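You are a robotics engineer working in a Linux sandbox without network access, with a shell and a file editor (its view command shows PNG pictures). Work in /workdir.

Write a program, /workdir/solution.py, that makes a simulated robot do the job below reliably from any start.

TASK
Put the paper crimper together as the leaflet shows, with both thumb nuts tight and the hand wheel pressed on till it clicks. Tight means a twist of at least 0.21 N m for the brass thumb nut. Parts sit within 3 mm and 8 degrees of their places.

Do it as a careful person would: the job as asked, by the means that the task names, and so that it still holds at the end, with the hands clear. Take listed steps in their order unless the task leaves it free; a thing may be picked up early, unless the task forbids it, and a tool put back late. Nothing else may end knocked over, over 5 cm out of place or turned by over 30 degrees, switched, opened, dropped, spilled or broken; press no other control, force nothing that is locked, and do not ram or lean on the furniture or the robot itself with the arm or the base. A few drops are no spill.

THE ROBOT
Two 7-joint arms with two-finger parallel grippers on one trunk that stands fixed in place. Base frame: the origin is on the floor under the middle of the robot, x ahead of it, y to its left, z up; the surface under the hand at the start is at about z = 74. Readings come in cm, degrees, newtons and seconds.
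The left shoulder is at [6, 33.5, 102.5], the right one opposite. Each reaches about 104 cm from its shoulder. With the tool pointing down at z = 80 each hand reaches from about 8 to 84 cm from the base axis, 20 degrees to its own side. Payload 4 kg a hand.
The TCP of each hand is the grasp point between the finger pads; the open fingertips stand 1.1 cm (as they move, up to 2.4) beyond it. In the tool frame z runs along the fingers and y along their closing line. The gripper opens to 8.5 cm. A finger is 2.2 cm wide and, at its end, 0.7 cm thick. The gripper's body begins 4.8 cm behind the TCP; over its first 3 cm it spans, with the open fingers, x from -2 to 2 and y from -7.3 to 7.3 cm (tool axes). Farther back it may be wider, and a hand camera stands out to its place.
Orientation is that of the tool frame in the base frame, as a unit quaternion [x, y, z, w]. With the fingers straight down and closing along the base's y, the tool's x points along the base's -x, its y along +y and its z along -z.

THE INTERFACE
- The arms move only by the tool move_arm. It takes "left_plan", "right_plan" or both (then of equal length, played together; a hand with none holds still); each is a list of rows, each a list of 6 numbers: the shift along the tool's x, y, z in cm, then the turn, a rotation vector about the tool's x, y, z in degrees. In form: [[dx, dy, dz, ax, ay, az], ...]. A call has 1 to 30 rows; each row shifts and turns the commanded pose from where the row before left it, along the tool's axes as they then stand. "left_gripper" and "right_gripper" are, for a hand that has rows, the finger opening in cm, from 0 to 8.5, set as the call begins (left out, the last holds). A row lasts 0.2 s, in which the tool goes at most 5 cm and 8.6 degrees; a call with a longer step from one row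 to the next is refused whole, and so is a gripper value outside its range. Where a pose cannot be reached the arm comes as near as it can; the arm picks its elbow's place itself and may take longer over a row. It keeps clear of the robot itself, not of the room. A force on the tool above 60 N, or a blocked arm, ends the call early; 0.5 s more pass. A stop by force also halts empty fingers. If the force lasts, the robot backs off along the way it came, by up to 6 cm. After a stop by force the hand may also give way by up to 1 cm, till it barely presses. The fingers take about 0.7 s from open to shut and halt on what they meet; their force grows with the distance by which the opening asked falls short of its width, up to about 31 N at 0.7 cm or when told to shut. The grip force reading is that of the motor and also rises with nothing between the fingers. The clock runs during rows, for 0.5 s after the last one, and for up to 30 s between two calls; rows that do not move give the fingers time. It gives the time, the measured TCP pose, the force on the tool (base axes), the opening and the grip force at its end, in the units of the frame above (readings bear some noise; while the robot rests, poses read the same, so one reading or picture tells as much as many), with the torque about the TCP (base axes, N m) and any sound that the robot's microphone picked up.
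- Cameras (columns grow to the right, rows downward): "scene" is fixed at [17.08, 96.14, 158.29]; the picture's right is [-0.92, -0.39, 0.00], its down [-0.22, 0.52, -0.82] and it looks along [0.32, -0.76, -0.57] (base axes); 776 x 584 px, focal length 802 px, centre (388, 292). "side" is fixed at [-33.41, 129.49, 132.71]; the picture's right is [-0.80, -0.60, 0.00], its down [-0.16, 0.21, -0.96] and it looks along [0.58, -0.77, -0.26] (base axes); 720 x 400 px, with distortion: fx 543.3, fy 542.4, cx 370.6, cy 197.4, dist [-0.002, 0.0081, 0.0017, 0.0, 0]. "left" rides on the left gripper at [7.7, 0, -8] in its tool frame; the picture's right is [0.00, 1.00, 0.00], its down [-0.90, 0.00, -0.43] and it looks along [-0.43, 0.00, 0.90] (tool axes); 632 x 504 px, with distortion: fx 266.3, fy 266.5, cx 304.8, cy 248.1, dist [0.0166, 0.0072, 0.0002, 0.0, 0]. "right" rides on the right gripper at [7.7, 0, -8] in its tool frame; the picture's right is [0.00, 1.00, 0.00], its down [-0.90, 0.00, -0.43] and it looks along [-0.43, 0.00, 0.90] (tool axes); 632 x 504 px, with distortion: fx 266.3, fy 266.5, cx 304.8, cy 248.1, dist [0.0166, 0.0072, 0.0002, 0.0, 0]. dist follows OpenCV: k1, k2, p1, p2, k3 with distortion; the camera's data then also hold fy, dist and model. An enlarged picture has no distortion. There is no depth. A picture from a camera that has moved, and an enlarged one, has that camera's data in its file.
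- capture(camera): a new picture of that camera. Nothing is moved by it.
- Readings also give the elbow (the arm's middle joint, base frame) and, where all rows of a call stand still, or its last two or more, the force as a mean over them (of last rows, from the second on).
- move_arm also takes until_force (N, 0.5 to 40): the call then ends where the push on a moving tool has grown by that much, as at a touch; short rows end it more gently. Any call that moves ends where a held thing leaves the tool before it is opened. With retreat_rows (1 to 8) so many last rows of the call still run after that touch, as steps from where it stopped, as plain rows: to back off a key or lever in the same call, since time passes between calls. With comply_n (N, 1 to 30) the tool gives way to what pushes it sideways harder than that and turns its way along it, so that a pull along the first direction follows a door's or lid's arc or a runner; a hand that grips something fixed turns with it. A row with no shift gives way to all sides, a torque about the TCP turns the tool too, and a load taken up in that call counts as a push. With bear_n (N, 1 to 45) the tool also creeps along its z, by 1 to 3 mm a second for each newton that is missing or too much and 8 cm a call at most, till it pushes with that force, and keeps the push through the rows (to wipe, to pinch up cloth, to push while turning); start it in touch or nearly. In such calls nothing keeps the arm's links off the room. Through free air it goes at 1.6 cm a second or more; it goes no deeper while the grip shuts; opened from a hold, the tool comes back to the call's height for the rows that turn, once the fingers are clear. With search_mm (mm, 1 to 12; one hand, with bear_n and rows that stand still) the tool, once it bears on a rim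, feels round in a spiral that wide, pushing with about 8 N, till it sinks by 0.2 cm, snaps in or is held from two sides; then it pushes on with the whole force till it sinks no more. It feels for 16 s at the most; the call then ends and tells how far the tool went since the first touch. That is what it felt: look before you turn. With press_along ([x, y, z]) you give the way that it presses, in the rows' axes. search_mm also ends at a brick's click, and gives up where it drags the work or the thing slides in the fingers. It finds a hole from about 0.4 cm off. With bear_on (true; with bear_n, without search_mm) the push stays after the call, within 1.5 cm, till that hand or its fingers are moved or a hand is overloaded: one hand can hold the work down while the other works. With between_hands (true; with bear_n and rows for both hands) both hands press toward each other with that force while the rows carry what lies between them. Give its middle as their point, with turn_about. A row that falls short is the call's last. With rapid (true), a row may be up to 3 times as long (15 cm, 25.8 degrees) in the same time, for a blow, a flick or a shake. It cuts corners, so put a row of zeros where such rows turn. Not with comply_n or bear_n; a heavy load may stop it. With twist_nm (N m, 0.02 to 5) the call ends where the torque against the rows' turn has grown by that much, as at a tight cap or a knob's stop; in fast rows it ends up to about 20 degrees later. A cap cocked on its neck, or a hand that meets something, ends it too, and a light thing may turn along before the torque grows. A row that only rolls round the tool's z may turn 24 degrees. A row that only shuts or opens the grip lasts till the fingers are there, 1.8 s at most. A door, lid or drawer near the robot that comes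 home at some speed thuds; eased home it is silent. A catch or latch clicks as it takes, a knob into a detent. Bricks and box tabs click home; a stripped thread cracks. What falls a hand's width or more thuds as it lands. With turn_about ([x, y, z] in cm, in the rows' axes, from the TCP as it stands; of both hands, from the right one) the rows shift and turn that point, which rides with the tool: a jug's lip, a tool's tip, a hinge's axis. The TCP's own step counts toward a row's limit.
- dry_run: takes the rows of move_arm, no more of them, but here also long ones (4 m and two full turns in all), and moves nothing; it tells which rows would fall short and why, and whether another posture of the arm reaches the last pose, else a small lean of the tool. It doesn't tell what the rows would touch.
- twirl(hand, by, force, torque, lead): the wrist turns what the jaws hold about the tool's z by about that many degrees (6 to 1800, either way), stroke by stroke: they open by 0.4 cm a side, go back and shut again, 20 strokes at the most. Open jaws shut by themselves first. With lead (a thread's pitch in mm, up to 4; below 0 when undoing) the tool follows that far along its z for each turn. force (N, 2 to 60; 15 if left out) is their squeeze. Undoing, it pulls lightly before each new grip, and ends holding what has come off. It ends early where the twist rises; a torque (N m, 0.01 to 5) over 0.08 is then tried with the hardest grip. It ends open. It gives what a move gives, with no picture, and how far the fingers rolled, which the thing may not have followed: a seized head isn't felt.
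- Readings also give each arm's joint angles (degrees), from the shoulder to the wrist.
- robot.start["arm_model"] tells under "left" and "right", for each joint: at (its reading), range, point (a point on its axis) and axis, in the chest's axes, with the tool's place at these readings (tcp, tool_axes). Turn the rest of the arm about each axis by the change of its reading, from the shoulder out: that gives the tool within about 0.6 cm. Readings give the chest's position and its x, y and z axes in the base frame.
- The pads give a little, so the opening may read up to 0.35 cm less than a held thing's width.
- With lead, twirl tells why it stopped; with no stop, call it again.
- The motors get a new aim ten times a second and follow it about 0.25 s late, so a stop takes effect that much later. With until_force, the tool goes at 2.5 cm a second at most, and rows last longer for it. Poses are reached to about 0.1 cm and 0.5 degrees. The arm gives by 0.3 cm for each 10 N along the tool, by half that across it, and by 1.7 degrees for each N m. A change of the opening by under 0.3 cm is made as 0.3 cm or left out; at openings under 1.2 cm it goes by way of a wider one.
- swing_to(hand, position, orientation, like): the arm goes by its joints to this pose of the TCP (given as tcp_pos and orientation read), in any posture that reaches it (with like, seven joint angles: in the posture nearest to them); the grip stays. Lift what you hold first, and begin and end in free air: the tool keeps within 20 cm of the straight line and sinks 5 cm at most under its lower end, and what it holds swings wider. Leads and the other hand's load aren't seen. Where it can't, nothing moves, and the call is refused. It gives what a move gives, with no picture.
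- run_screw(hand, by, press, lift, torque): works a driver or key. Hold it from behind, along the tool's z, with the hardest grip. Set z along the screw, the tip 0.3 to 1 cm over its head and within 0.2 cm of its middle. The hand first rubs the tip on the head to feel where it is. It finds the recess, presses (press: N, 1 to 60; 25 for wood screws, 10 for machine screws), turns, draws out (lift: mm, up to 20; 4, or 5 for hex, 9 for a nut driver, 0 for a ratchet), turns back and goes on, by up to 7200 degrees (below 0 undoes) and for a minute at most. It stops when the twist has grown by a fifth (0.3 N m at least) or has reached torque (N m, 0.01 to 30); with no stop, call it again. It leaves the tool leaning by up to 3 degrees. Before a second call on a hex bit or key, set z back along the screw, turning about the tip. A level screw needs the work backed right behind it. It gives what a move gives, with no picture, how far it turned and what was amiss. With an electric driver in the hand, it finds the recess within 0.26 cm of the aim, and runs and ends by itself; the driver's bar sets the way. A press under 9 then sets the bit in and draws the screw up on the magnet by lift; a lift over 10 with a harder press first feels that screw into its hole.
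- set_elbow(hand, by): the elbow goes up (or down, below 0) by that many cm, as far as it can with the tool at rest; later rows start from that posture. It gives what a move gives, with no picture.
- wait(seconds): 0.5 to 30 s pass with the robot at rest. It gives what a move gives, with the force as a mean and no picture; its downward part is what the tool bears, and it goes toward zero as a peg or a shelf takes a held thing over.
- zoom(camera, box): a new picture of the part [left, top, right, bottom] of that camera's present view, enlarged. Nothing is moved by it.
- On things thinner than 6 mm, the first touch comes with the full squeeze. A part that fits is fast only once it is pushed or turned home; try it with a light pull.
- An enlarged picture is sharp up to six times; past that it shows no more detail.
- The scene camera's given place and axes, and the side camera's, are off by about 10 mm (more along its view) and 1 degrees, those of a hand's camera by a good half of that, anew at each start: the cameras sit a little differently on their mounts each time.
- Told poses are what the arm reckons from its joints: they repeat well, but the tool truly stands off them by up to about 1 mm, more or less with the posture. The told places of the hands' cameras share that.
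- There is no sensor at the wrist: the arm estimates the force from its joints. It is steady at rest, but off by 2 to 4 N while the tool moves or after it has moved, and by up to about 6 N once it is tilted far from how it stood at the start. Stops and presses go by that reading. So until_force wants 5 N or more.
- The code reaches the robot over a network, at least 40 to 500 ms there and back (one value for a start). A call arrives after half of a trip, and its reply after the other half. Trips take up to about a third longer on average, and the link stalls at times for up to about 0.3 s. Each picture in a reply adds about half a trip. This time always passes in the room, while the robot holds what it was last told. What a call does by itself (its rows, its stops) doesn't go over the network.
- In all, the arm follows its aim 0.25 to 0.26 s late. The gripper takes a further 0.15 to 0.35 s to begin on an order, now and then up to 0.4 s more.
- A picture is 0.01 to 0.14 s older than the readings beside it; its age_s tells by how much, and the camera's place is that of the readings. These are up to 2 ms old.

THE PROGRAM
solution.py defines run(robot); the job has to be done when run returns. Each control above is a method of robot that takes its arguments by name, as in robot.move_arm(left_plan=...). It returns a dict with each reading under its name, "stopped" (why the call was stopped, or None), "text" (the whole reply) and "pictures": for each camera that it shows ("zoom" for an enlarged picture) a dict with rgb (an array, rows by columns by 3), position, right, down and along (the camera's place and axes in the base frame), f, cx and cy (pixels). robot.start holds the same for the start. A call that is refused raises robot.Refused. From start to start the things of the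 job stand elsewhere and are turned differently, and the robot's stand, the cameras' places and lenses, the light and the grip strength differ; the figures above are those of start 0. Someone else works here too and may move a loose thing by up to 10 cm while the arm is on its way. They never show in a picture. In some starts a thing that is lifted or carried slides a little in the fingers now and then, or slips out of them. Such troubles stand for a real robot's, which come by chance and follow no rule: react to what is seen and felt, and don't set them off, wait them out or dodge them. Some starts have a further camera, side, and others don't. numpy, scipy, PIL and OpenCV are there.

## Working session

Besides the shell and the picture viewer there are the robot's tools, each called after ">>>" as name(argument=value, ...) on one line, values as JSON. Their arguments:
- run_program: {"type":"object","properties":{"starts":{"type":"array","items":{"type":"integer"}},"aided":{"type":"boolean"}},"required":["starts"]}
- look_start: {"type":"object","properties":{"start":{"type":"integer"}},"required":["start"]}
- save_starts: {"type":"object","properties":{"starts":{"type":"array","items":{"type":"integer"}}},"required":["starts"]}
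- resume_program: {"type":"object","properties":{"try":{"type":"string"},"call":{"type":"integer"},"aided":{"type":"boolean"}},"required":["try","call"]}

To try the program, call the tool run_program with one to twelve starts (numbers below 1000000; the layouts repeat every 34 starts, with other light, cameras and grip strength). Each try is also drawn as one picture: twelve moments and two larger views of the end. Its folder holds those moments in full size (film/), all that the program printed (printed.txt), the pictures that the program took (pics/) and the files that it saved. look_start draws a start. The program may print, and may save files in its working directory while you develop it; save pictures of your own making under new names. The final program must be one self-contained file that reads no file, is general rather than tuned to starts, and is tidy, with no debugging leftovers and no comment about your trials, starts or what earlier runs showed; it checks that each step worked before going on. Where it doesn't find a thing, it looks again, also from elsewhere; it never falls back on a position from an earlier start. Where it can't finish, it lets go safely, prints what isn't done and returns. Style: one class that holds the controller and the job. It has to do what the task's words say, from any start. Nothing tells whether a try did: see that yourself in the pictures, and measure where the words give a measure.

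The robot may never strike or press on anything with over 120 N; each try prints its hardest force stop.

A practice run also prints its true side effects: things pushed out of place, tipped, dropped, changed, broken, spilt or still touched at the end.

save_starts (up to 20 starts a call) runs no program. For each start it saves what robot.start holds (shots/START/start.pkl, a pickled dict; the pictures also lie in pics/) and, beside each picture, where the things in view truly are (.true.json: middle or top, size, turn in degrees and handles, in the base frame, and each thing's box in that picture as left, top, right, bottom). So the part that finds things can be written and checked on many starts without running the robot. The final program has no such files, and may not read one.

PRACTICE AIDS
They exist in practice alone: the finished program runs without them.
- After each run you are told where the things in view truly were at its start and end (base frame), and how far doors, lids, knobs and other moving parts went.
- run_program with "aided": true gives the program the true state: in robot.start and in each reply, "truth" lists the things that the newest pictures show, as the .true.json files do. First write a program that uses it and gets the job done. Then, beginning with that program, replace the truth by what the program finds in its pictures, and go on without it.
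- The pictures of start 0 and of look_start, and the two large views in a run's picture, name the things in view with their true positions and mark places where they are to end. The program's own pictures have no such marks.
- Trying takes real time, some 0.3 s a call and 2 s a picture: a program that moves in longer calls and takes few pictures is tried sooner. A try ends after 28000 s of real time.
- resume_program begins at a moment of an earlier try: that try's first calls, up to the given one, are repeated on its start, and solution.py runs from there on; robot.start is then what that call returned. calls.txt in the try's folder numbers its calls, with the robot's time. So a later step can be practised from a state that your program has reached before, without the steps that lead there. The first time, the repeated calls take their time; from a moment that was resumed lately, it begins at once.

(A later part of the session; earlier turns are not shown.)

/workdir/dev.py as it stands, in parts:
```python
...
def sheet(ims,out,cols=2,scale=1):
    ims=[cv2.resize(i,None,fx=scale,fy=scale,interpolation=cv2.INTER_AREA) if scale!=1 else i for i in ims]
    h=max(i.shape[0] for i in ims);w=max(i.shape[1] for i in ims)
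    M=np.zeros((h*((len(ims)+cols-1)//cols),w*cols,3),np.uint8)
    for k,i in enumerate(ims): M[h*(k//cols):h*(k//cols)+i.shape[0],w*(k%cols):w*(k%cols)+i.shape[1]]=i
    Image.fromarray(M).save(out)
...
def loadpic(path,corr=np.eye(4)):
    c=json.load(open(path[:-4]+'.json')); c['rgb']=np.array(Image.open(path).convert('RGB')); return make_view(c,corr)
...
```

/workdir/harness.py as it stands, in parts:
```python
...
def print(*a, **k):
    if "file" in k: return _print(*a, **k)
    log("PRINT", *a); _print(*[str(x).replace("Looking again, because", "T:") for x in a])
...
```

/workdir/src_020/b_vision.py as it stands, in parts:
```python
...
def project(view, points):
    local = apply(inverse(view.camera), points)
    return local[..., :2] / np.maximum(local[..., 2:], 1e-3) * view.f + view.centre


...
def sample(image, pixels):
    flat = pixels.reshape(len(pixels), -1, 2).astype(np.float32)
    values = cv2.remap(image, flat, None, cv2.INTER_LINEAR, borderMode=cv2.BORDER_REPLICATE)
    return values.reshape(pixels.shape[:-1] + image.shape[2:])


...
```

```bash
cd /workdir && for r in 120 115 116 114; do echo == $r; grep -v "^survey\|^  #\|held\|line_up\|inspect" runs/024_start$r/log.txt | cut -c1-200 | head -60; done; grep -B6 "fell short" runs/024_start120/log.txt | head -24 | cut -c1-330;  grep -B6 "left arm fell short" runs/024_start115/log.txt | head -8 | cut -c1-330
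```

```text
== 120
#85 search_frame wood at [51.05 36.29] [[-4.1, -34.8, 1.7, -0.1, -0.1, -71.7], [-9.6, 37.1, 1.5, 178.9, 16.1, 85.4]] 13s
frame [59.59 -1.42 74.86 -0.01 -0.    0.09] [array([ 0.14,  0.32, -0.35,  0.23,  0.22, -0.17]), array([-0.18,  0.19, -0.12,  0.11, -0.57, -0.12])]
#85 CHOOSE rear wooden block right c0.1 w4.2 pick 50/21/40 l0 put 68/62/69 l0 tcp [ 0.   -0.   -1.04] cam [-0.  1.] 0.4s
#87 look_again wood True [ 55.57 -36.23  76.66  -0.18   0.16 -71.64] moved [-0.01 -0.04  0.06  0.2   0.17 -0.  ]
#103 CHOOSE front wooden block left c0.8 w4.2 pick 46/-38/41 l16 put 60/-54/56 l0 tcp [-0.    0.    1.64] cam [ 0. -1.] 0.1s
#106 look_again wood True [ 49.93  35.65  76.41 178.74  16.29  85.41] moved [-0.02 -0.03  0.01 -0.15 -0.12  0.  ]
#120 CHOOSE purple roller left c0.5 w3.0 pick 66/-79/61 l5 put 65/-57/64 l0 tcp [-0.    0.    1.77] cam [ 0. -1.] 0.8s
#122 look_again purple True [73.92 22.05 76.66  1.01 -0.    0.32] moved [-0.01 -0.06  0.03  0.64  0.    0.15]
#135 CHOOSE lower left bearing block left c0.8 w3.7 pick 53/49/45 l0 put 61/27/61 l0 tcp [-0.   -0.   -2.51] cam [1. 0.] 4.8s
#137 look_again bearing True [56.49 19.07 75.75 -0.   -0.83 32.82] moved [-0.03 -0.05 -0.1   0.43 -0.53  0.04]
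#152 CHOOSE lower right bearing block left c1.0 w3.7 pick 47/-66/34 l8 put 66/43/63 l8 tcp [-0.33 -0.   -2.48] cam [0.99 0.  ] 1.2s
#154 look_again bearing True [ 55.06  27.65  75.76  -0.21   0.9  120.9 ] moved [-0.01  0.02 -0.08 -0.67 -0.61 -0.06]
#166 CHOOSE teal roller right c0.2 w3.0 pick 66/82/60 l5 put 63/59/65 l0 tcp [-0.    0.    1.47] cam [-0.  1.] 0.2s
#169 look_again teal True [ 73.85 -23.93  76.74   0.08   0.    -0.04] moved [-0.09 -0.04  0.1  -0.61  0.   -0.09]
#181 CHOOSE upper right bearing block right c1.1 w3.7 pick 66/85/65 l0 put 61/-25/63 l0 tcp [-0.   -0.   -2.51] cam [1. 0.] 1.7s
#183 look_again bearing False [ 47.92  17.53  74.95   0.13   0.   -44.7 ] moved [0. 0. 0. 0. 0. 0.]
#190 CHOOSE upper left bearing block left c0.6 w2.2 pick 37/-102/24 l0 put 61/-64/63 l0 tcp [-0.    1.56  2.18] cam [ 0. -1.] 1.1s
#192 look_again bearing True [ 40.04  19.95  74.91  -0.3   -0.01 -31.43] moved [ 0.08  0.04 -0.02 -0.44  0.22  0.31]
#204 CHOOSE upper right bearing block right c7.6 w2.2 pick 70/109/77 l45 put 54/-52/59 l45 tcp [ 0.    2.92 -1.11] cam [ 0.   -0.71] 0.4s
#208 look_again bearing True [ 48.57  24.17  75.86 -90.     0.08 129.24] moved [   0.73   -0.88    0.01  -17.06 -179.08    0.28]
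#208 CHOOSE TABLE bearing left c8.1 w2.2 pick 35/-16/37 l38 put 53/139/60 l38 tcp [-0.   -1.04  1.54] cam [0.56 0.56] 1.2s
#211 look_again bearing False [ 48.57  24.17  75.86 -90.     0.08 129.24] moved [0. 0. 0. 0. 0. 0.]
#229 CHOOSE upper right bearing block right c7.5 w2.2 pick 70/109/76 l45 put 54/-52/59 l45 tcp [ 0.    2.92 -1.11] cam [ 0.   -0.71] 0.3s
#232 look_again bearing True [ 48.56  24.16  75.86 -89.99   0.1  129.6 ] moved [   0.83   -0.85    0.    -17.06 -179.      0.28]
#232 CHOOSE TABLE bearing left c8.1 w2.2 pick 35/-16/37 l37 put 53/139/60 l38 tcp [-0.   -1.04  1.54] cam [0.56 0.56] 0.9s
#235 look_again bearing False [ 48.56  24.16  75.86 -89.99   0.1  129.6 ] moved [0. 0. 0. 0. 0. 0.]
#281 CHOOSE upper right bearing block right c7.5 w2.2 pick 70/109/76 l45 put 54/-52/59 l45 tcp [ 0.    2.92 -1.11] cam [ 0.   -0.71] 0.4s
#285 look_again bearing True [ 48.58  24.14  75.86 -90.     0.1  129.66] moved [   0.84   -0.88    0.    -16.95 -179.01    0.25]
#285 CHOOSE TABLE bearing left c8.1 w2.2 pick 35/-16/37 l37 put 53/139/60 l38 tcp [-0.   -1.04  1.54] cam [0.56 0.56] 1.0s
#288 look_again bearing False [ 48.58  24.14  75.86 -90.     0.1  129.66] moved [0. 0. 0. 0. 0. 0.]
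#344 CHOOSE TABLE bearing left c6.8 w2.2 pick 52/30/65 l37 put 53/139/60 l38 tcp [-0.   -1.23  1.3 ] cam [0.56 0.56] 0.7s
#346 look_again bearing False [ 21.7   -5.84  75.86 -89.78  -0.08 -86.21] moved [0. 0. 0. 0. 0. 0.]
#402 CHOOSE upper right bearing block right c7.5 w2.2 pick 50/-26/68 l45 put 54/128/59 l45 tcp [0.   2.92 1.11] cam [-0.    0.71] 0.1s
#405 look_again bearing False [21.61  3.85 75.85 89.92 -0.05 78.61] moved [0. 0. 0. 0. 0. 0.]
PRINT Looking again, because the right arm fell short on its way
#482 search_frame bearing at [59.59 -1.42] [] 11s
  found [('bearing', [-37.9, -4.2, 1.0, 90.2, -0.0, -83.1], False)]
#539 CHOOSE upper right bearing block right c7.5 w2.2 pick 49/-16/72 l45 put 54/128/59 l45 tcp [ 0.    2.92 -1.11] cam [-0.    0.71] 0.1s
#542 look_again bearing False [ 21.73  -5.71  75.85  90.19  -0.02 -83.06] moved [0. 0. 0. 0. 0. 0.]
PRINT Looking again, because the right arm fell short on its way
#620 search_frame bearing at [59.59 -1.42] [] 14s
PRINT Looking again, because the right arm fell short on its way
#701 search_frame bearing at [59.59 -1.42] [] 14s
PRINT Looking again, because the right arm fell short on its way
#779 search_frame bearing at [59.59 -1.42] [] 14s
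PRINT Looking again, because the right arm fell short on its way
PRINT 66, in fit_parts
    self.recover(seats)
    ~~~~~~~~~~~~^^^^^^^
  File "solution.py", line 1693, in recover
    if s._n > 4: raise KeyError("dev: too many troubles")
                 ^^^^^^^^^^^^^^^^^^^^^^^^^^^^^^^^^^^^^^^^
KeyError: 'dev: too many troubles'

Traceback (most recent call last):
  File "solution.py", line 1719, in run
    job.run()
    ~~~~~~~^^
  File "solution.py", line 1597, in run
    if not self.fit_parts(seats):
== 115
#85 search_frame wood at [54.82 13.81] [[-8.3, -21.4, 1.7, -0.1, 0.4, -76.5], [-9.9, 15.2, 1.7, -9.6, 2.8, 105.4]] 14s
frame [64.49 -1.56 74.89 -0.04  0.02 -0.16] [array([-0.76, -0.22, -0.6 , -0.03, -0.07, -0.06]), array([-0.08, -0.07, -1.39, -0.16, -0.3 , -0.44])]
#85 CHOOSE front wooden block right c0.1 w4.2 pick 52/2/42 l0 put 62/59/59 l0 tcp [ 0.   -0.   -1.04] cam [0. 1.] 0.4s
#87 look_again wood True [ 56.24 -23.04  76.7   -0.22   0.   -76.54] moved [ 0.12 -0.1   0.11 -0.37  0.06  0.09]
#100 CHOOSE rear wooden block right c0.7 w4.2 pick 68/-32/68 l3 put 70/-112/73 l7 tcp [ 0.   -0.14 -1.03] cam [-0.   -0.99] 0.1s
#102 look_again wood True [ 54.59  13.65  76.64  -9.18   2.69 105.36] moved [-0.02  0.02  0.02  0.03  0.39  0.12]
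#116 CHOOSE purple roller left c1.0 w3.0 pick 68/-88/59 l12 put 67/-65/65 l8 tcp [-0.    0.23  1.76] cam [-0.   -0.99] 1.2s
#119 look_again purple True [78.84 22.05 76.74 -0.5   0.02 -0.22] moved [-0.03  0.12  0.06 -0.59  0.   -0.05]
#131 CHOOSE lower left bearing block left c1.3 w2.2 pick 57/109/47 l7 put 63/106/61 l8 tcp [ 0.    2.14 -2.04] cam [0.   0.99] 6.0s
#133 look_again bearing True [64.09 17.42 75.93 -0.02  0.24 14.96] moved [ 0.09 -0.22  0.08 -0.15  0.35 -0.35]
#145 CHOOSE lower right bearing block right c7.5 w2.2 pick 55/15/81 l45 put 58/125/60 l45 tcp [0.   2.89 0.65] cam [0.   0.71] 3.2s
#148 look_again bearing False [26.47 -4.87 75.85 89.92  0.04  3.02] moved [0. 0. 0. 0. 0. 0.]
#216 search_frame bearing at [25.59  8.33] [[0.3, 13.8, 1.0, -0.1, 0.2, 179.7], [3.4, 38.2, 0.2, 45.1, 90.0, -32.6]] 3s
PRINT Looking again, because the right arm fell short on its way
#240 search_frame bearing at [64.49 -1.56] [[0.3, 13.8, 1.0, -0.1, 0.2, 179.7], [3.4, 38.2, 0.2, 45.1, 90.0, -32.6]] 12s
#302 search_frame bearing at [26.46  4.  ] [[0.3, 13.8, 1.0, -0.1, 0.2, 179.7], [3.4, 38.2, 0.2, 45.1, 90.0, -32.6]] 3s
PRINT Looking again, because the right arm fell short on its way
#325 search_frame bearing at [64.49 -1.56] [[0.3, 13.8, 1.0, -0.1, 0.2, 179.7], [3.4, 38.2, 0.2, 45.1, 90.0, -32.6]] 13s
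PRINT Looking again, because the left arm fell short on its way
#400 search_frame bearing at [64.49 -1.56] [[0.3, 13.8, 1.0, -0.1, 0.2, 179.7], [3.4, 38.2, 0.2, 45.1, 90.0, -32.6]] 13s
#464 search_frame bearing at [71.92 12.96] [[0.3, 13.8, 1.0, -0.1, 0.2, 179.7], [3.4, 38.2, 0.2, 45.1, 90.0, -32.6]] 22s
PRINT Looking again, because the left arm fell short on its way
#484 search_frame bearing at [64.49 -1.56] [[0.3, 13.8, 1.0, -0.1, 0.2, 179.7], [3.4, 38.2, 0.2, 45.1, 90.0, -32.6]] 11s
#549 search_frame bearing at [71.92 12.96] [[0.3, 13.8, 1.0, -0.1, 0.2, 179.7], [3.4, 38.2, 0.2, 45.1, 90.0, -32.6]] 23s
PRINT Looking again, because the left arm fell short on its way
PRINT 66, in fit_parts
    self.recover(seats)
    ~~~~~~~~~~~~^^^^^^^
  File "solution.py", line 1693, in recover
    if s._n > 4: raise KeyError("dev: too many troubles")
                 ^^^^^^^^^^^^^^^^^^^^^^^^^^^^^^^^^^^^^^^^
KeyError: 'dev: too many troubles'

Traceback (most recent call last):
  File "solution.py", line 1719, in run
    job.run()
    ~~~~~~~^^
  File "solution.py", line 1597, in run
    if not self.fit_parts(seats):
           ~~~~~~~~~~~~~~^^^^^^^
  File "solution.py", line 1566, in fit_parts
    self.recover(seats)
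    ~~~~~~~~~~~~^^^^^^^
  File "solution.py", line 1693, in recover
    if s._n > 4: raise KeyError("dev: too many troubles")
                 ^^^^^^^^^^^^^^^^^^^^^^^^^^^^^^^^^^^^^^^^
KeyError: 'dev: too many troubles'

PRINT calls 557 clock 1696.9 done 4
== 116
#85 search_frame wood at [59.78 -9.76] [[-9.2, -13.5, 1.7, 0.0, -0.0, -80.1]] 13s
#93 search_frame wood at [58.59 20.2 ] [[-9.2, -13.5, 1.7, 0.0, -0.0, -80.1], [-10.6, 16.8, 1.5, -172.3, -4.9, -62.3]] 13s
frame [69.28  3.56 74.91  0.01  0.02  0.18] [array([-0.35, -0.12, -0.8 ,  0.57,  0.62, -0.06]), array([ 0.18, -0.68,  0.74,  0.42,  0.03, -0.15])]
#93 CHOOSE front wooden block right c0.2 w4.2 pick 59/-13/53 l0 put 69/58/73 l0 tcp [-0.    0.    1.04] cam [-0.  1.] 0.4s
#95 look_again wood True [ 60.1  -10.04  76.73  -0.17   0.03 -79.96] moved [-0.02 -0.06  0.14  0.01  0.18 -0.08]
#107 CHOOSE rear wooden block left c2.2 w4.2 pick 56/30/52 l9 put 72/105/80 l15 tcp [ 0.    0.43 -1.59] cam [-0.    0.97] 0.1s
#110 look_again wood True [  58.65   20.25   76.53 -172.71   -4.02  -61.86] moved [-0.02 -0.09  0.09  0.51  0.76  0.24]
#124 CHOOSE purple roller left c1.5 w3.0 pick 69/-93/57 l17 put 69/-70/70 l7 tcp [-0.   -0.23  1.76] cam [ 0.   -0.99] 1.1s
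#126 look_again purple True [83.62 27.14 76.71 -0.46  0.02  0.1 ] moved [ 0.03  0.06  0.02 -0.26 -0.   -0.11]
#139 CHOOSE lower left bearing block left c0.9 w3.7 pick 64/7/62 l0 put 68/20/73 l0 tcp [-0.   -0.   -2.51] cam [1. 0.] 3.5s
#141 look_again bearing True [69.46 25.66 75.8   0.33 -0.6  -0.06] moved [-0.04 -0.04 -0.05  0.36 -0.63  0.33]
#158 CHOOSE lower right bearing block left c1.8 w3.7 pick 65/-109/67 l15 put 67/39/58 l15 tcp [0.65 0.   2.42] cam [0.97 0.  ] 0.6s
#160 look_again bearing True [68.4  20.01 75.8   0.48  0.93 73.23] moved [ 0.12  0.12 -0.05 -0.8   0.82  0.13]
#172 CHOOSE teal roller right c1.3 w3.0 pick 70/86/59 l17 put 67/62/59 l12 tcp [-0.   -0.23  1.76] cam [-0.03  0.99] 0.2s
#175 look_again teal True [ 83.67 -19.08  76.75   0.09   0.02   0.3 ] moved [ 0.01 -0.13  0.06 -0.31 -0.    0.03]
#188 CHOOSE upper left bearing block left c1.2 w3.7 pick 68/-70/67 l7 put 65/22/62 l7 tcp [-0.33  0.    2.48] cam [0.99 0.  ] 0.4s
#191 look_again bearing True [ 75.55  38.86  75.8    0.63  -0.87 -59.61] moved [ 0.06 -0.01 -0.03 -0.49 -0.95  0.01]
#207 CHOOSE TABLE bearing left c9.9 w2.2 pick 66/143/93 l52 put 63/-39/72 l23 tcp [-0.   -1.53  1.27] cam [ 0.   -0.92] 0.8s
#210 look_again bearing True [ 58.68  30.6   75.71 -86.2   -0.54  18.25] moved [ 0.28  0.02 -0.13  3.69  1.03  2.71]
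#210 CHOOSE RESCUE bearing play 0.50 left c0.6 w1.9 pick 54/27/48 l4 put 54/27/48 l4 tcp [-0.19 -2.91  0.  ] cam [0.95 0.32] 2.0s
#213 look_again bearing True [58.39 30.29 74.97  0.03 -0.04  8.4 ] moved [-0.29 -0.31 -0.75 83.9  20.28 -7.47]
#213 CHOOSE upper right bearing block left c3.0 w3.7 pick 61/9/69 l15 put 68/-142/62 l15 tcp [0.17 0.   2.55] cam [-0.97 -0.  ] 0.1s
#215 look_again bearing True [58.09 30.2  74.94 -0.06  0.01  2.48] moved [-0.3  -0.09 -0.03 -0.1   0.05 -5.92]
PRINT Looking again, because the fingers missed the bearing
#232 search_frame bearing at [69.28  3.56] [] 14s
  found [('bearing', [-11.1, 27.9, 0.9, -90.1, -0.0, 15.2], False)]
#285 CHOOSE TABLE bearing left c10.0 w2.2 pick 65/143/92 l52 put 63/-39/72 l23 tcp [-0.   -1.53  1.27] cam [ 0.   -0.92] 0.9s
#287 look_again bearing True [ 58.6   30.27  75.84  90.03  -0.13 108.73] moved [   0.48   -1.16   -0.01  -84.26 -158.86    0.  ]
#287 CHOOSE upper right bearing block right c7.4 w2.2 pick 64/-89/33 l45 put 64/-69/65 l45 tcp [ 0.    2.92 -1.11] cam [ 0.   -0.71] 0.6s
#290 look_again bearing True [  58.18   30.96   75.85  -90.     -0.06 -160.65] moved [ -0.42   0.68   0.01 161.73 -78.74  -0.24]
#290 CHOOSE TABLE bearing left c10.1 w2.2 pick 67/143/96 l52 put 63/-39/72 l23 tcp [-0.   -1.53  1.27] cam [ 0.   -0.92] 0.8s
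#293 look_again bearing True [ 58.55  30.53  75.87  89.73   0.14 -70.34] moved [   0.37   -0.42    0.02  -77.36 -162.25    0.22]
#293 CHOOSE upper right bearing block right c7.3 w2.2 pick 64/-87/33 l45 put 64/-69/65 l45 tcp [ 0.    2.92 -1.11] cam [ 0.   -0.71] 0.5s
#296 look_again bearing True [  58.21   30.95   75.85  -89.96   -0.06 -160.27] moved [ -0.34   0.42  -0.01  76.81 162.48  -0.25]
#296 CHOOSE TABLE bearing left c10.1 w2.2 pick 67/143/96 l52 put 63/-39/72 l23 tcp [-0.   -1.53  1.27] cam [ 0.   -0.92] 0.9s
#299 look_again bearing True [ 58.56  30.53  75.87  89.8    0.12 -70.76] moved [   0.36   -0.42    0.02  -77.45 -162.25    0.2 ]
#299 CHOOSE upper right bearing block right c7.4 w2.2 pick 64/-88/33 l45 put 64/-69/65 l45 tcp [ 0.    2.92 -1.11] cam [ 0.   -0.71] 0.4s
#302 look_again bearing True [  58.71   30.4    74.94 -179.93   -0.17 -158.51] moved [  0.15  -0.13  -0.93 -41.   -88.83 -67.45]
#302 CHOOSE upper right bearing block left c4.5 w3.7 pick 57/-159/56 l8 put 72/33/79 l7 tcp [ 0.17 -0.   -2.55] cam [0.99 0.  ] 0.2s
#305 look_again bearing True [  58.87   30.38   75.32 -164.16   -1.01 -160.92] moved [  0.17  -0.02   0.38 -15.08  -4.68  -2.24]
#305 CHOOSE upper right bearing block left c3.1 w3.7 pick 59/-2/66 l22 put 67/-142/62 l15 tcp [-0.65 -0.   -2.42] cam [-0.97 -0.  ] 0.4s
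#307 look_again bearing True [  58.55   30.11   75.38 -164.23   -0.58 -161.18] moved [-0.33 -0.27  0.06  0.21 -0.38 -0.26]
#320 CHOOSE bridge left c1.1 w4.8 pick 70/-90/75 l7 put 70/-69/77 l7 tcp [-0.    0.16  1.24] cam [ 0.   -0.99] 0.3s
#322 look_again bridge True [76.3  27.04 76.5  -0.15 -0.36  0.18] moved [ 0.06  0.   -0.01 -0.33  0.02 -0.06]
#334 CHOOSE right thumb nut right c3.3 w2.7 pick 63/98/58 l0 put 73/5/93 l0 tcp [-0.    0.8   2.15] cam [0.86 0.5 ] 0.9s
#337 look_again nut True [ 68.43 -34.33  74.91  -0.01  -0.03 -83.25] moved [ 0.06  0.04  0.16 -0.03 -0.02  0.38]
#354 CHOOSE RESCUE nut play 0.50 right c0.4 w2.7 pick 56/-65/48 l0 put 56/-65/48 l0 tcp [-0.    0.39  2.16] cam [ 0.61 -0.8 ] 0.9s
#356 look_again nut True [ 61.   -22.07  75.78  -0.21   0.41 -81.23] moved [0.06 0.06 0.14 0.36 0.23 1.71]
#367 look_again nut True [51.05  3.61 74.91  0.45 -0.24 90.16] moved [-0.12  0.02  0.16 -0.03  0.26  0.27]
#367 CHOOSE left thumb nut left c0.3 w2.7 pick 55/64/46 l1 put 68/-9/78 l0 tcp [-0.    0.    2.15] cam [ 0.87 -0.5 ] 0.3s
#370 look_again nut True [51.1   3.61 74.92  0.13 -0.27 90.24] moved [ 0.05 -0.    0.    0.03 -0.32  0.08]
#390 CHOOSE hand wheel right c0.4 w4.4 pick 65/85/56 l7 put 66/65/61 l7 tcp [-0.   -0.4   1.31] cam [-0.  1.] 0.8s
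#393 look_again wheel True [ 74.85 -27.44  77.22   0.47   0.02   0.29] moved [ 0.05 -0.02  0.13  0.31  0.    0.08]
PRINT The crimper is put together.
PRINT calls 430 clock 1287.0 done 12
== 114
frame [54.55 -1.55 74.9  -0.01  0.01  0.06] [array([-0.81, -0.07, -0.69, -0.  ,  0.06,  0.41]), array([-0.19,  0.01,  0.27,  0.12, -0.14, -0.23])]
#22 CHOOSE rear wooden block left c0.1 w4.2 pick 47/101/36 l0 put 65/-57/64 l0 tcp [ 0.   -0.   -1.04] cam [ 0. -1.] 0.4s
#24 look_again wood True [49.75 17.74 76.68  0.15  0.01 -9.08] moved [ 0.02 -0.01  0.08  0.09  0.17 -0.04]
#37 CHOOSE front wooden block right c0.2 w4.2 pick 50/-52/41 l0 put 54/53/47 l0 tcp [-0.    0.    1.04] cam [-0.  1.] 0.0s
#40 look_again wood True [ 53.72 -18.54  76.72   0.08   0.1   54.93] moved [ 0.02  0.01  0.12 -0.06  0.12  0.01]
#54 CHOOSE purple roller left c0.6 w3.0 pick 64/100/62 l0 put 60/-54/57 l0 tcp [-0.    0.    1.77] cam [ 0. -1.] 0.8s
#57 look_again purple True [68.83 21.95 76.77 -0.14  0.01  0.04] moved [-0.02 -0.03  0.07 -0.01  0.    0.08]
#70 CHOOSE lower left bearing block left c0.8 w3.7 pick 51/-10/42 l0 put 57/30/54 l0 tcp [-0.   -0.   -2.51] cam [1. 0.] 4.1s
#72 look_again bearing True [ 55.96  27.24  75.77   0.34  -0.21 -17.54] moved [-0.06  0.01 -0.08  0.3  -0.22 -0.49]
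#86 CHOOSE lower right bearing block left c1.2 w3.7 pick 43/-5/32 l0 put 65/-139/68 l0 tcp [-0.   -0.   -2.51] cam [-1. -0.] 2.3s
#88 look_again bearing True [ 47.77  29.86  75.76   0.27  -0.54 -10.5 ] moved [-0.02 -0.   -0.07  0.05 -0.6   0.11]
#103 CHOOSE teal roller right c0.2 w3.0 pick 64/82/61 l0 put 59/57/58 l0 tcp [-0.    0.    1.47] cam [-0.  1.] 0.2s
#106 look_again teal True [ 68.91 -24.05  76.75  -0.19   0.03   0.12] moved [ 0.04 -0.    0.06 -0.62 -0.   -0.1 ]
#119 CHOOSE upper right bearing block left c1.2 w2.2 pick 67/41/61 l7 put 64/-53/63 l8 tcp [-0.    1.27  2.24] cam [ 0.   -0.99] 3.2s
#122 look_again bearing True [  74.4    28.69   75.88   90.03    0.22 -145.91] moved [ -0.52  -0.25   0.93 -18.76 -96.2  -69.16]
#122 CHOOSE upper left bearing block left c1.4 w3.7 pick 59/-49/52 l0 put 58/30/58 l0 tcp [-0.   -0.   -2.51] cam [1. 0.] 2.7s
#124 look_again bearing True [  43.03  -12.14   74.91    0.67   -0.92 -100.67] moved [ 0.23  0.04 -0.02 -1.13 -0.46 -0.16]
#138 CHOOSE TABLE bearing left c6.3 w2.2 pick 58/-107/44 l38 put 64/-23/88 l38 tcp [0.   2.41 1.11] cam [-0.   -0.79] 0.8s
#140 look_again bearing True [ 75.07  29.15  75.85 -90.     0.01 -55.43] moved [   0.67    0.46   -0.03  -33.29 -176.7    -0.22]
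#140 CHOOSE TABLE bearing left c8.0 w2.2 pick 55/107/31 l37 put 63/-23/86 l38 tcp [-0.   -1.41  1.06] cam [ 0.   -0.79] 1.1s
#143 look_again bearing True [ 74.96  28.93  75.81 -88.18   1.13 -55.36] moved [-0.11 -0.22 -0.04  1.95 -0.86  0.05]
#155 look_again bearing True [ 36.59  -0.92  75.86 -89.95   0.05   1.54] moved [  0.04   0.62   0.46 -75.09  -1.21   1.54]
#155 CHOOSE TABLE bearing left c7.0 w2.2 pick 63/-22/87 l38 put 49/-144/55 l38 tcp [-0.   -1.23  1.3 ] cam [-0.56 -0.56] 1.4s
#157 look_again bearing True [ 36.56  -0.94  75.86 -89.81   0.09   1.42] moved [-0.02 -0.02  0.    0.14  0.04 -0.12]
#168 look_again bearing True [ 36.56  -1.67  74.93   0.07  -0.   134.9 ] moved [ -0.01   0.1   -0.46 -10.41  10.44  -0.02]
#168 CHOOSE upper right bearing block left c0.6 w2.2 pick 47/-84/36 l0 put 67/-48/73 l0 tcp [-0.    1.56  2.18] cam [ 0. -1.] 0.8s
#170 look_again bearing True [ 36.66  -1.6   74.9    0.15   0.14 134.8 ] moved [ 0.1   0.07 -0.04 -0.16 -0.04 -0.11]
#184 CHOOSE bridge left c0.1 w4.8 pick 57/102/50 l0 put 62/-54/65 l0 tcp [-0.    0.    1.65] cam [ 0. -1.] 0.3s
#186 look_again bridge True [61.53 21.95 76.48  0.19  0.09 -0.02] moved [ 0.01 -0.01  0.02  0.06  0.    0.03]
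#198 CHOOSE right thumb nut right c0.3 w2.7 pick 44/55/33 l0 put 58/3/62 l0 tcp [-0.    0.    2.15] cam [0.87 0.5 ] 1.4s
#201 look_again nut True [ 49.61 -30.48  75.8   -0.51  -0.2  -61.12] moved [ 0.08  0.04  0.15 -0.41  0.34 -0.31]
#218 CHOOSE left thumb nut right c0.2 w2.7 pick 55/-89/47 l0 put 63/-9/69 l0 tcp [-0.   -0.5   2.15] cam [0.87 0.5 ] 0.5s
#220 look_again nut True [ 60.78 -38.89  75.14   2.51  14.56 -73.27] moved [-0.    0.2   0.39 14.42  2.83 -8.12]
#220 CHOOSE left thumb nut right c0.6 w2.7 pick 58/-79/56 l15 put 63/-9/69 l0 tcp [-0.   0.   2.3] cam [0.87 0.5 ] 0.3s
#222 look_again nut True [ 60.78 -38.95  75.13   2.3   15.24 -75.33] moved [-0.   -0.06 -0.01  0.6   0.38 -2.  ]
#243 CHOOSE hand wheel right c0.1 w4.4 pick 54/89/47 l0 put 54/66/51 l0 tcp [-0.   -0.4   1.31] cam [-0.  1.] 0.9s
#245 look_again wheel True [ 60.11 -32.46  77.16   0.71   0.03   0.18] moved [ 0.07  0.05  0.09  0.92  0.   -0.12]
PRINT The crimper is put together.
PRINT calls 277 clock 654.2 done 12
  #463 t1365.1  lplan=14 p[41.96, 52.12, 99.05] j[-17.  17.  15.] F[-0.5, -1.5, 0.3] M[0.25, -0.12, 0.0] w8.51 g0.1  
  #464 t1371.0  rplan=16 rgripper=8.5 p[7.7, -6.66, 98.84] j[ -1. -33. -84.] F[2.0, -1.8, -3.1] M[0.23, -0.24, 0.12] w8.51 g0.0  {'right hand out of reach, approached as far as the arm can': "row 15 (row 15: the arm would meet the robot's body; short by 1.0 cm and 0.0 degrees)"}
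  #465 t1372.0  rplan=2 p[7.75, -6.64, 103.97] j[  5. -30. -76.] F[2.6, -0.8, -3.7] M[0.06, -0.03, -0.03] w8.51 g0.0  
  #466 t1376.7  rplan=16 p[41.91, -51.84, 103.85] j[14. 20. 58.] F[-1.0, -0.1, -0.1] M[0.01, -0.26, -0.01] w8.51 g0.0  
  #467 t1381.0 swing_to hand=right position=[42.0, -52.0, 104.0] like=[-27.2, 40.0, -15.0, 65.0, 15.0, 74.59, 27.2] orientation=[1.0, 0.0, 0.0, 0.0] p[41.97, -52.01, 103.96] j[-44.  16. -22.] F[0.0, -0.1, -0.8] M[0.06, -0.06, -0.15] w8.51 g0.1  
  #468 t1387.5  rplan=18 rgripper=8.5 p[7.64, -6.46, 103.87] j[  4. -30. -78.] F[1.7, -1.3, -3.5] M[0.22, -0.24, -0.04] w8.51 g0.1  {'right hand out of reach, approached as far as the arm can': "row 15 (row 15: the arm would meet the robot's body; short by 0.8 cm and 0.0 degrees)"}
PRINT Looking again, because the right arm fell short on its way
--
  #601 t1773.8  lplan=18 p[41.97, 51.97, 99.07] j[-11.  17.  22.] F[-0.7, -0.8, -0.4] M[0.08, -0.06, -0.04] w8.51 g0.1  
  #602 t1776.0  rplan=13 rgripper=8.5 p[19.42, -32.98, 98.97] j[-26. -41.  -4.] F[2.4, -1.3, -1.1] M[0.29, 0.11, 0.09] w8.51 g0.0  {'right hand out of reach, approached as far as the arm can': "row 8 (row 8: the arm would meet the robot's body; short by 1.0 cm and 1.0 degrees)"}
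  #603 t1777.0  rplan=2 p[19.5, -33.03, 104.0] j[-25. -42.  -4.] F[1.5, -1.7, -3.9] M[0.28, -0.05, 0.0] w8.51 g0.0  
  #604 t1779.5  rplan=9 p[42.04, -52.13, 103.82] j[-26.  14.   3.] F[-1.0, -0.4, -0.6] M[0.03, -0.18, -0.01] w8.51 g0.0  
  #605 t1781.4 swing_to hand=right position=[42.0, -52.0, 104.0] like=[-27.2, 40.0, -15.0, 65.0, 15.0, 74.59, 27.2] orientation=[1.0, 0.0, 0.0, 0.0] p[42.05, -52.03, 104.0] j[-45.  16. -22.] F[0.0, -0.3, -0.5] M[-0.02, -0.16, -0.13] w8.51 g0.1  
  #606 t1786.4  rplan=15 rgripper=8.5 p[12.92, -27.38, 103.93] j[  7. -56. -16.] F[2.0, -1.7, -2.3] M[0.36, -0.05, 0.04] w8.51 g0.0  {'right hand out of reach, approached as far as the arm can': "row 11 (row 11: the arm would meet the robot's body; short by 3.8 cm and 2.0 degrees)"}
PRINT Looking again, because the right arm fell short on its way
--
  #682 t2011.7  lplan=18 p[41.89, 52.16, 99.04] j[-12.  17.  21.] F[-1.3, -0.3, 1.0] M[-0.01, -0.24, 0.02] w8.51 g0.0  
  #683 t2015.8  rplan=13 rgripper=8.5 p[18.69, -32.36, 99.02] j[  4. -42.  -1.] F[1.8, -0.8, -1.6] M[0.15, -0.02, 0.14] w8.51 g0.0  {'right hand out of reach, approached as far as the arm can': "row 9 (row 9: the arm would meet the robot's body; short by 3.8 cm and 2.0 degrees)"}
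  #684 t2016.8  rplan=2 p[18.65, -32.42, 103.99] j[  4. -43.  -1.] F[1.9, -0.2, -1.9] M[0.02, 0.03, -0.11] w8.51 g0.0  
  #685 t2019.2  rplan=9 p[42.08, -52.02, 103.9] j[ 1. 16. 39.] F[-0.6, 0.1, -0.8] M[-0.03, -0.13, -0.03] w8.51 g0.1  
  #686 t2022.8 swing_to hand=right position=[42.0, -52.0, 104.0] like=[-27.2, 40.0, -15.0, 65.0, 15.0, 74.59, 27.2] orientation=[1.0, 0.0, 0.0, 0.0] p[42.04, -52.02, 104.01] j[-44.  16. -22.] F[1.0, 0.5, 0.4] M[-0.02, 0.15, -0.11] w8.51 g0.0  
  #687 t2028.1  rplan=15 rgripper=8.5 p[12.83, -27.58, 103.89] j[ 11. -55. -16.] F[1.1, -2.1, -1.2] M[0.33, -0.15, 0.1] w8.51 g0.2  {'right hand out of reach, approached as far as the arm can': "row 11 (row 11: the arm would meet the robot's body; short by 3.8 cm and 2.0 degrees)"}
PRINT Looking again, because the right arm fell short on its way
--
  #382 t1159.6  lplan=13 lgripper=8.5 p[23.65, 16.53, 97.3] j[ 44. -12.  27.] F[-0.2, -0.3, 1.2] M[0.03, -0.06, -0.01] w8.53 g0.0  
  #384 t1163.3  lplan=13 lgripper=8.5 p[12.85, 5.1, 97.35] j[-10. -22. -92.] F[-1.7, 0.7, 1.3] M[-0.08, -0.18, -0.07] w8.53 g0.1  {'left hand out of reach, approached as far as the arm can': "row 12 (row 12: the arm would meet the robot's body; short by 1.4 cm and 5.0 degrees)"}
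  #385 t1164.2  lplan=2 p[12.88, 5.11, 103.97] j[  5. -18. -78.] F[0.1, 0.6, -1.0] M[-0.04, -0.03, -0.15] w8.53 g0.1  
  #386 t1168.8  lplan=15 p[41.8, 51.99, 104.18] j[ 6. 17. 46.] F[0.0, -0.4, 0.0] M[0.01, 0.15, 0.04] w8.53 g0.1  
  #387 t1172.6 swing_to hand=left position=[42.0, 52.0, 104.0] like=[-27.2, 40.0, -15.0, 65.0, 15.0, 74.59, 27.2] orientation=[1.0, 0.0, 0.0, 0.0] p[41.96, 51.99, 104.0] j[-44.  16. -22.] F[1.1, -0.1, 0.8] M[-0.07, 0.32, 0.02] w8.53 g0.1  
  #388 t1179.7  lplan=18 lgripper=8.5 p[12.62, 5.39, 103.81] j[ 35.   8. -77.] F[-0.4, 0.1, -0.1] M[-0.07, 0.02, 0.01] w8.53 g0.1  {'left hand out of reach, approached as far as the arm can': "row 15 (row 15: the arm would meet the robot's body; short by 1.6 cm and 1.0 degrees)"}
PRINT Looking again, because the left arm fell short on its way
--
```

```bash
cd /workdir && for r in 116 114; do echo == $r; grep -A22 "'snap'" runs/024_start$r/log.txt | cut -c1-170; done
```

```text
== 116
  #414 t1256.9  rplan=3 lplan=3 p[69.28, 14.4, 84.78][69.38, -7.02, 82.76] j[13. 56. 12.] F[-5.6, 21.9, 2.5] M[0.08, 0.3, -0.03] w0.0 g24.8  {'heard': 'snap'}
  #415 t1258.3  rplan=3 lplan=3 p[69.28, 14.4, 84.78][69.38, -7.02, 82.76] j[13. 56. 12.] F[-4.8, 20.8, 2.4] M[0.06, 0.28, -0.03] w0.0 g25.1  
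  #416 t1259.7  rplan=3 lplan=3 p[69.29, 14.41, 84.77][69.39, -7.03, 82.75] j[12. 56. 12.] F[-3.3, 17.4, 1.7] M[-0.02, 0.39, -0.04] w0.0 g24.7  
  #417 t1261.1  rplan=3 lplan=3 p[69.3, 14.42, 84.76][69.39, -7.05, 82.74] j[12. 56. 12.] F[-1.8, 11.3, 1.5] M[0.05, 0.48, 0.07] w0.0 g24.8  
  #418 t1262.5  rplan=3 lplan=3 p[69.29, 14.43, 84.76][69.35, -7.08, 82.75] j[12. 56. 11.] F[0.3, 5.8, 0.2] M[-0.05, 0.46, 0.07] w0.0 g24.9  
  #419 t1263.9  rplan=3 lplan=3 p[69.25, 14.44, 84.73][69.34, -7.09, 82.75] j[12. 56. 11.] F[0.5, 2.8, -1.1] M[-0.18, 0.26, 0.0] w0.0 g24.6  
  #420 t1265.3  rplan=3 lplan=3 p[69.24, 14.45, 84.76][69.34, -7.1, 82.74] j[12. 56. 11.] F[0.2, 1.1, -1.8] M[-0.18, 0.23, 0.03] w0.0 g24.1  
  #421 t1266.8  lplan=3 p[69.17, 18.31, 84.72] j[ 8. 55. 11.] F[1.4, 0.7, -2.1] M[0.0, 0.24, -0.23] w0.0 g18.8  
  #422 t1273.7  lplan=30 p[47.77, 44.79, 98.9] j[-14.  21.   7.] F[0.4, 0.7, -1.6] M[0.04, 0.01, 0.08] w0.0 g18.7  
  #423 t1275.7  lplan=6 p[41.97, 51.98, 98.86] j[-23.  16.   6.] F[0.4, 0.2, -1.0] M[-0.03, 0.04, -0.13] w0.0 g19.0  
  #424 t1276.7  rplan=1 p[69.27, -7.1, 82.72] j[ 18.  58. -14.] F[1.1, 1.0, 2.8] M[0.01, 0.06, -0.23] w4.37 g34.6  
  #425 t1277.7  rplan=1 p[69.29, -7.18, 82.74] j[ 18.  58. -14.] F[0.8, 1.4, 3.0] M[0.03, 0.08, -0.19] w4.37 g34.5  
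  #426 t1278.7  rplan=1 p[69.31, -7.25, 82.74] j[ 18.  58. -14.] F[0.6, 1.3, 3.2] M[0.04, 0.08, -0.16] w4.37 g35.0  
  #427 t1280.5  rplan=3 rgripper=4.84 p[69.26, -7.36, 82.65] j[ 18.  58. -14.] F[1.4, 0.2, 0.5] M[0.0, 0.23, -0.04] w4.84 g0.1  
  #428 t1282.1  rplan=4 p[68.66, -7.36, 87.1] j[ 18.  55. -14.] F[0.9, 0.6, -0.1] M[0.07, 0.09, -0.21] w4.84 g0.0  
#429 inspect hand wheel short 0.23 sure 0.85 frame [ 0.05 -0.04  0.08 -0.02  0.    0.06]
  #430 t1287.0  rplan=16 p[42.01, -52.1, 98.86] j[-23.  17.   7.] F[0.9, 1.0, 0.5] M[-0.15, 0.21, 0.08] w4.84 g0.0  
PRINT The crimper is put together.
PRINT calls 430 clock 1287.0 done 12
== 114
  #263 t630.1  rplan=3 lplan=3 p[54.58, 9.46, 84.71][54.54, -12.17, 82.81] j[36. 43. 34.] F[-6.3, 21.6, 4.5] M[-0.02, -0.04, -0.02] w0.0 g33.4  {'heard': 'snap'}
  #264 t631.4  rplan=3 lplan=3 p[54.6, 9.44, 84.72][54.55, -12.18, 82.81] j[36. 43. 34.] F[-7.8, 24.8, 5.4] M[0.03, -0.02, -0.05] w0.0 g32.4  
  #265 t632.7  rplan=3 lplan=3 p[54.59, 9.46, 84.71][54.51, -12.19, 82.8] j[36. 43. 34.] F[-5.3, 19.0, 3.9] M[-0.12, -0.08, 0.05] w0.0 g33.0  
  #266 t634.0  rplan=3 lplan=3 p[54.59, 9.48, 84.7][54.5, -12.2, 82.8] j[35. 43. 33.] F[-3.9, 13.9, 2.8] M[-0.28, -0.07, 0.09] w0.0 g32.8  
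  #267 t635.3  rplan=3 lplan=3 p[54.59, 9.5, 84.69][54.46, -12.22, 82.81] j[35. 43. 33.] F[-2.1, 8.1, 1.1] M[-0.4, -0.06, 0.11] w0.0 g33.1  
  #268 t636.7  rplan=3 lplan=3 p[54.59, 9.53, 84.71][54.46, -12.24, 82.81] j[35. 43. 33.] F[-0.6, 4.0, 0.9] M[-0.46, -0.09, 0.15] w0.0 g32.8  
  #269 t638.0  rplan=3 lplan=3 p[54.58, 9.52, 84.72][54.45, -12.26, 82.81] j[35. 43. 33.] F[0.2, 5.5, 0.5] M[-0.42, -0.11, 0.17] w0.0 g32.4  
  #270 t639.3  lplan=3 p[54.5, 13.41, 84.71] j[31. 42. 33.] F[-0.2, 4.0, -0.6] M[-0.32, -0.21, -0.02] w0.0 g31.7  
  #271 t644.5  lplan=22 p[42.14, 52.01, 99.08] j[-4. 18. 33.] F[-1.2, 1.5, -0.4] M[-0.04, -0.4, 0.02] w0.0 g31.5  
  #272 t645.4  rplan=1 p[54.46, -12.33, 82.77] j[ 11.  44. -20.] F[0.3, -3.3, 2.3] M[0.56, 0.0, -0.17] w4.32 g42.4  
  #273 t646.3  rplan=1 p[54.45, -12.34, 82.77] j[ 11.  44. -20.] F[0.7, -1.7, 1.9] M[0.52, -0.01, -0.2] w4.32 g42.1  
  #274 t648.0  rplan=3 rgripper=4.84 p[54.43, -12.43, 82.69] j[ 11.  44. -20.] F[-0.5, -0.6, -0.7] M[0.21, -0.13, -0.01] w4.89 g0.0  
  #275 t649.6  rplan=4 p[54.41, -12.42, 87.18] j[ 10.  41. -21.] F[1.1, -1.1, -1.9] M[0.22, 0.02, -0.11] w4.89 g0.1  
#276 inspect hand wheel short 0.10 sure 0.84 frame [ 0.02  0.01  0.06 -0.01  0.    0.04]
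  #277 t654.2  rplan=15 p[42.18, -52.11, 99.02] j[-26.  17.   3.] F[1.7, 0.7, -1.1] M[-0.08, 0.18, -0.12] w4.89 g0.0  
PRINT The crimper is put together.
PRINT calls 277 clock 654.2 done 12
```

```bash
cd /workdir && export OMP_NUM_THREADS=1 OPENBLAS_NUM_THREADS=1; cat > t31.py <<'E'
from dev import *
ims=[]
for n in (0,1,2,3,12,18):
    tr=[t for f in glob.glob(f'shots/{n}/pics/*.true.json') for t in json.load(open(f))['things']]
    fr=[t['centre'] for t in tr if t['name']=='crimper frame'][0]
    print(n,fr,{t['name']:np.round(np.array(t['centre'])-fr,1).tolist() for t in tr if not any(k in t['name'] for k in('block','roller','nut','wheel','crimper'))})
    # top-down resampling of the scene picture, in frame axes
    xs,ys=np.meshgrid(np.arange(60,-50,-0.3),np.arange(90,-90,-0.3),indexing='ij')
    P=np.dstack([xs+fr[0],ys+fr[1],np.full_like(xs,74)])
    v=loadpic(f'shots/{n}/pics/000_scene.png'); im=sample(v.rgb,project(v,P)).astype(np.uint8).copy()
    for x in (-40,-30,-20,40): cv2.line(im,(0,int((60-x)/.3)),(600,int((60-x)/.3)),(255,0,0),1)
    for y in (-60,-50,50,60): cv2.line(im,(int((90-y)/.3),0),(int((90-y)/.3),400),(0,0,255),1)
    ims.append(im)
sheet(ims,'v/a.png',3,0.85)
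E
python3 t31.py
```

```text
0 [64.5, -6.5, 80.4] {}
1 [69.5, -6.5, 80.4] {}
2 [59.5, 8.5, 80.4] {}
3 [59.5, 8.5, 80.4] {}
12 [54.5, -1.5, 80.4] {}
18 [59.5, -1.5, 80.4] {}
```

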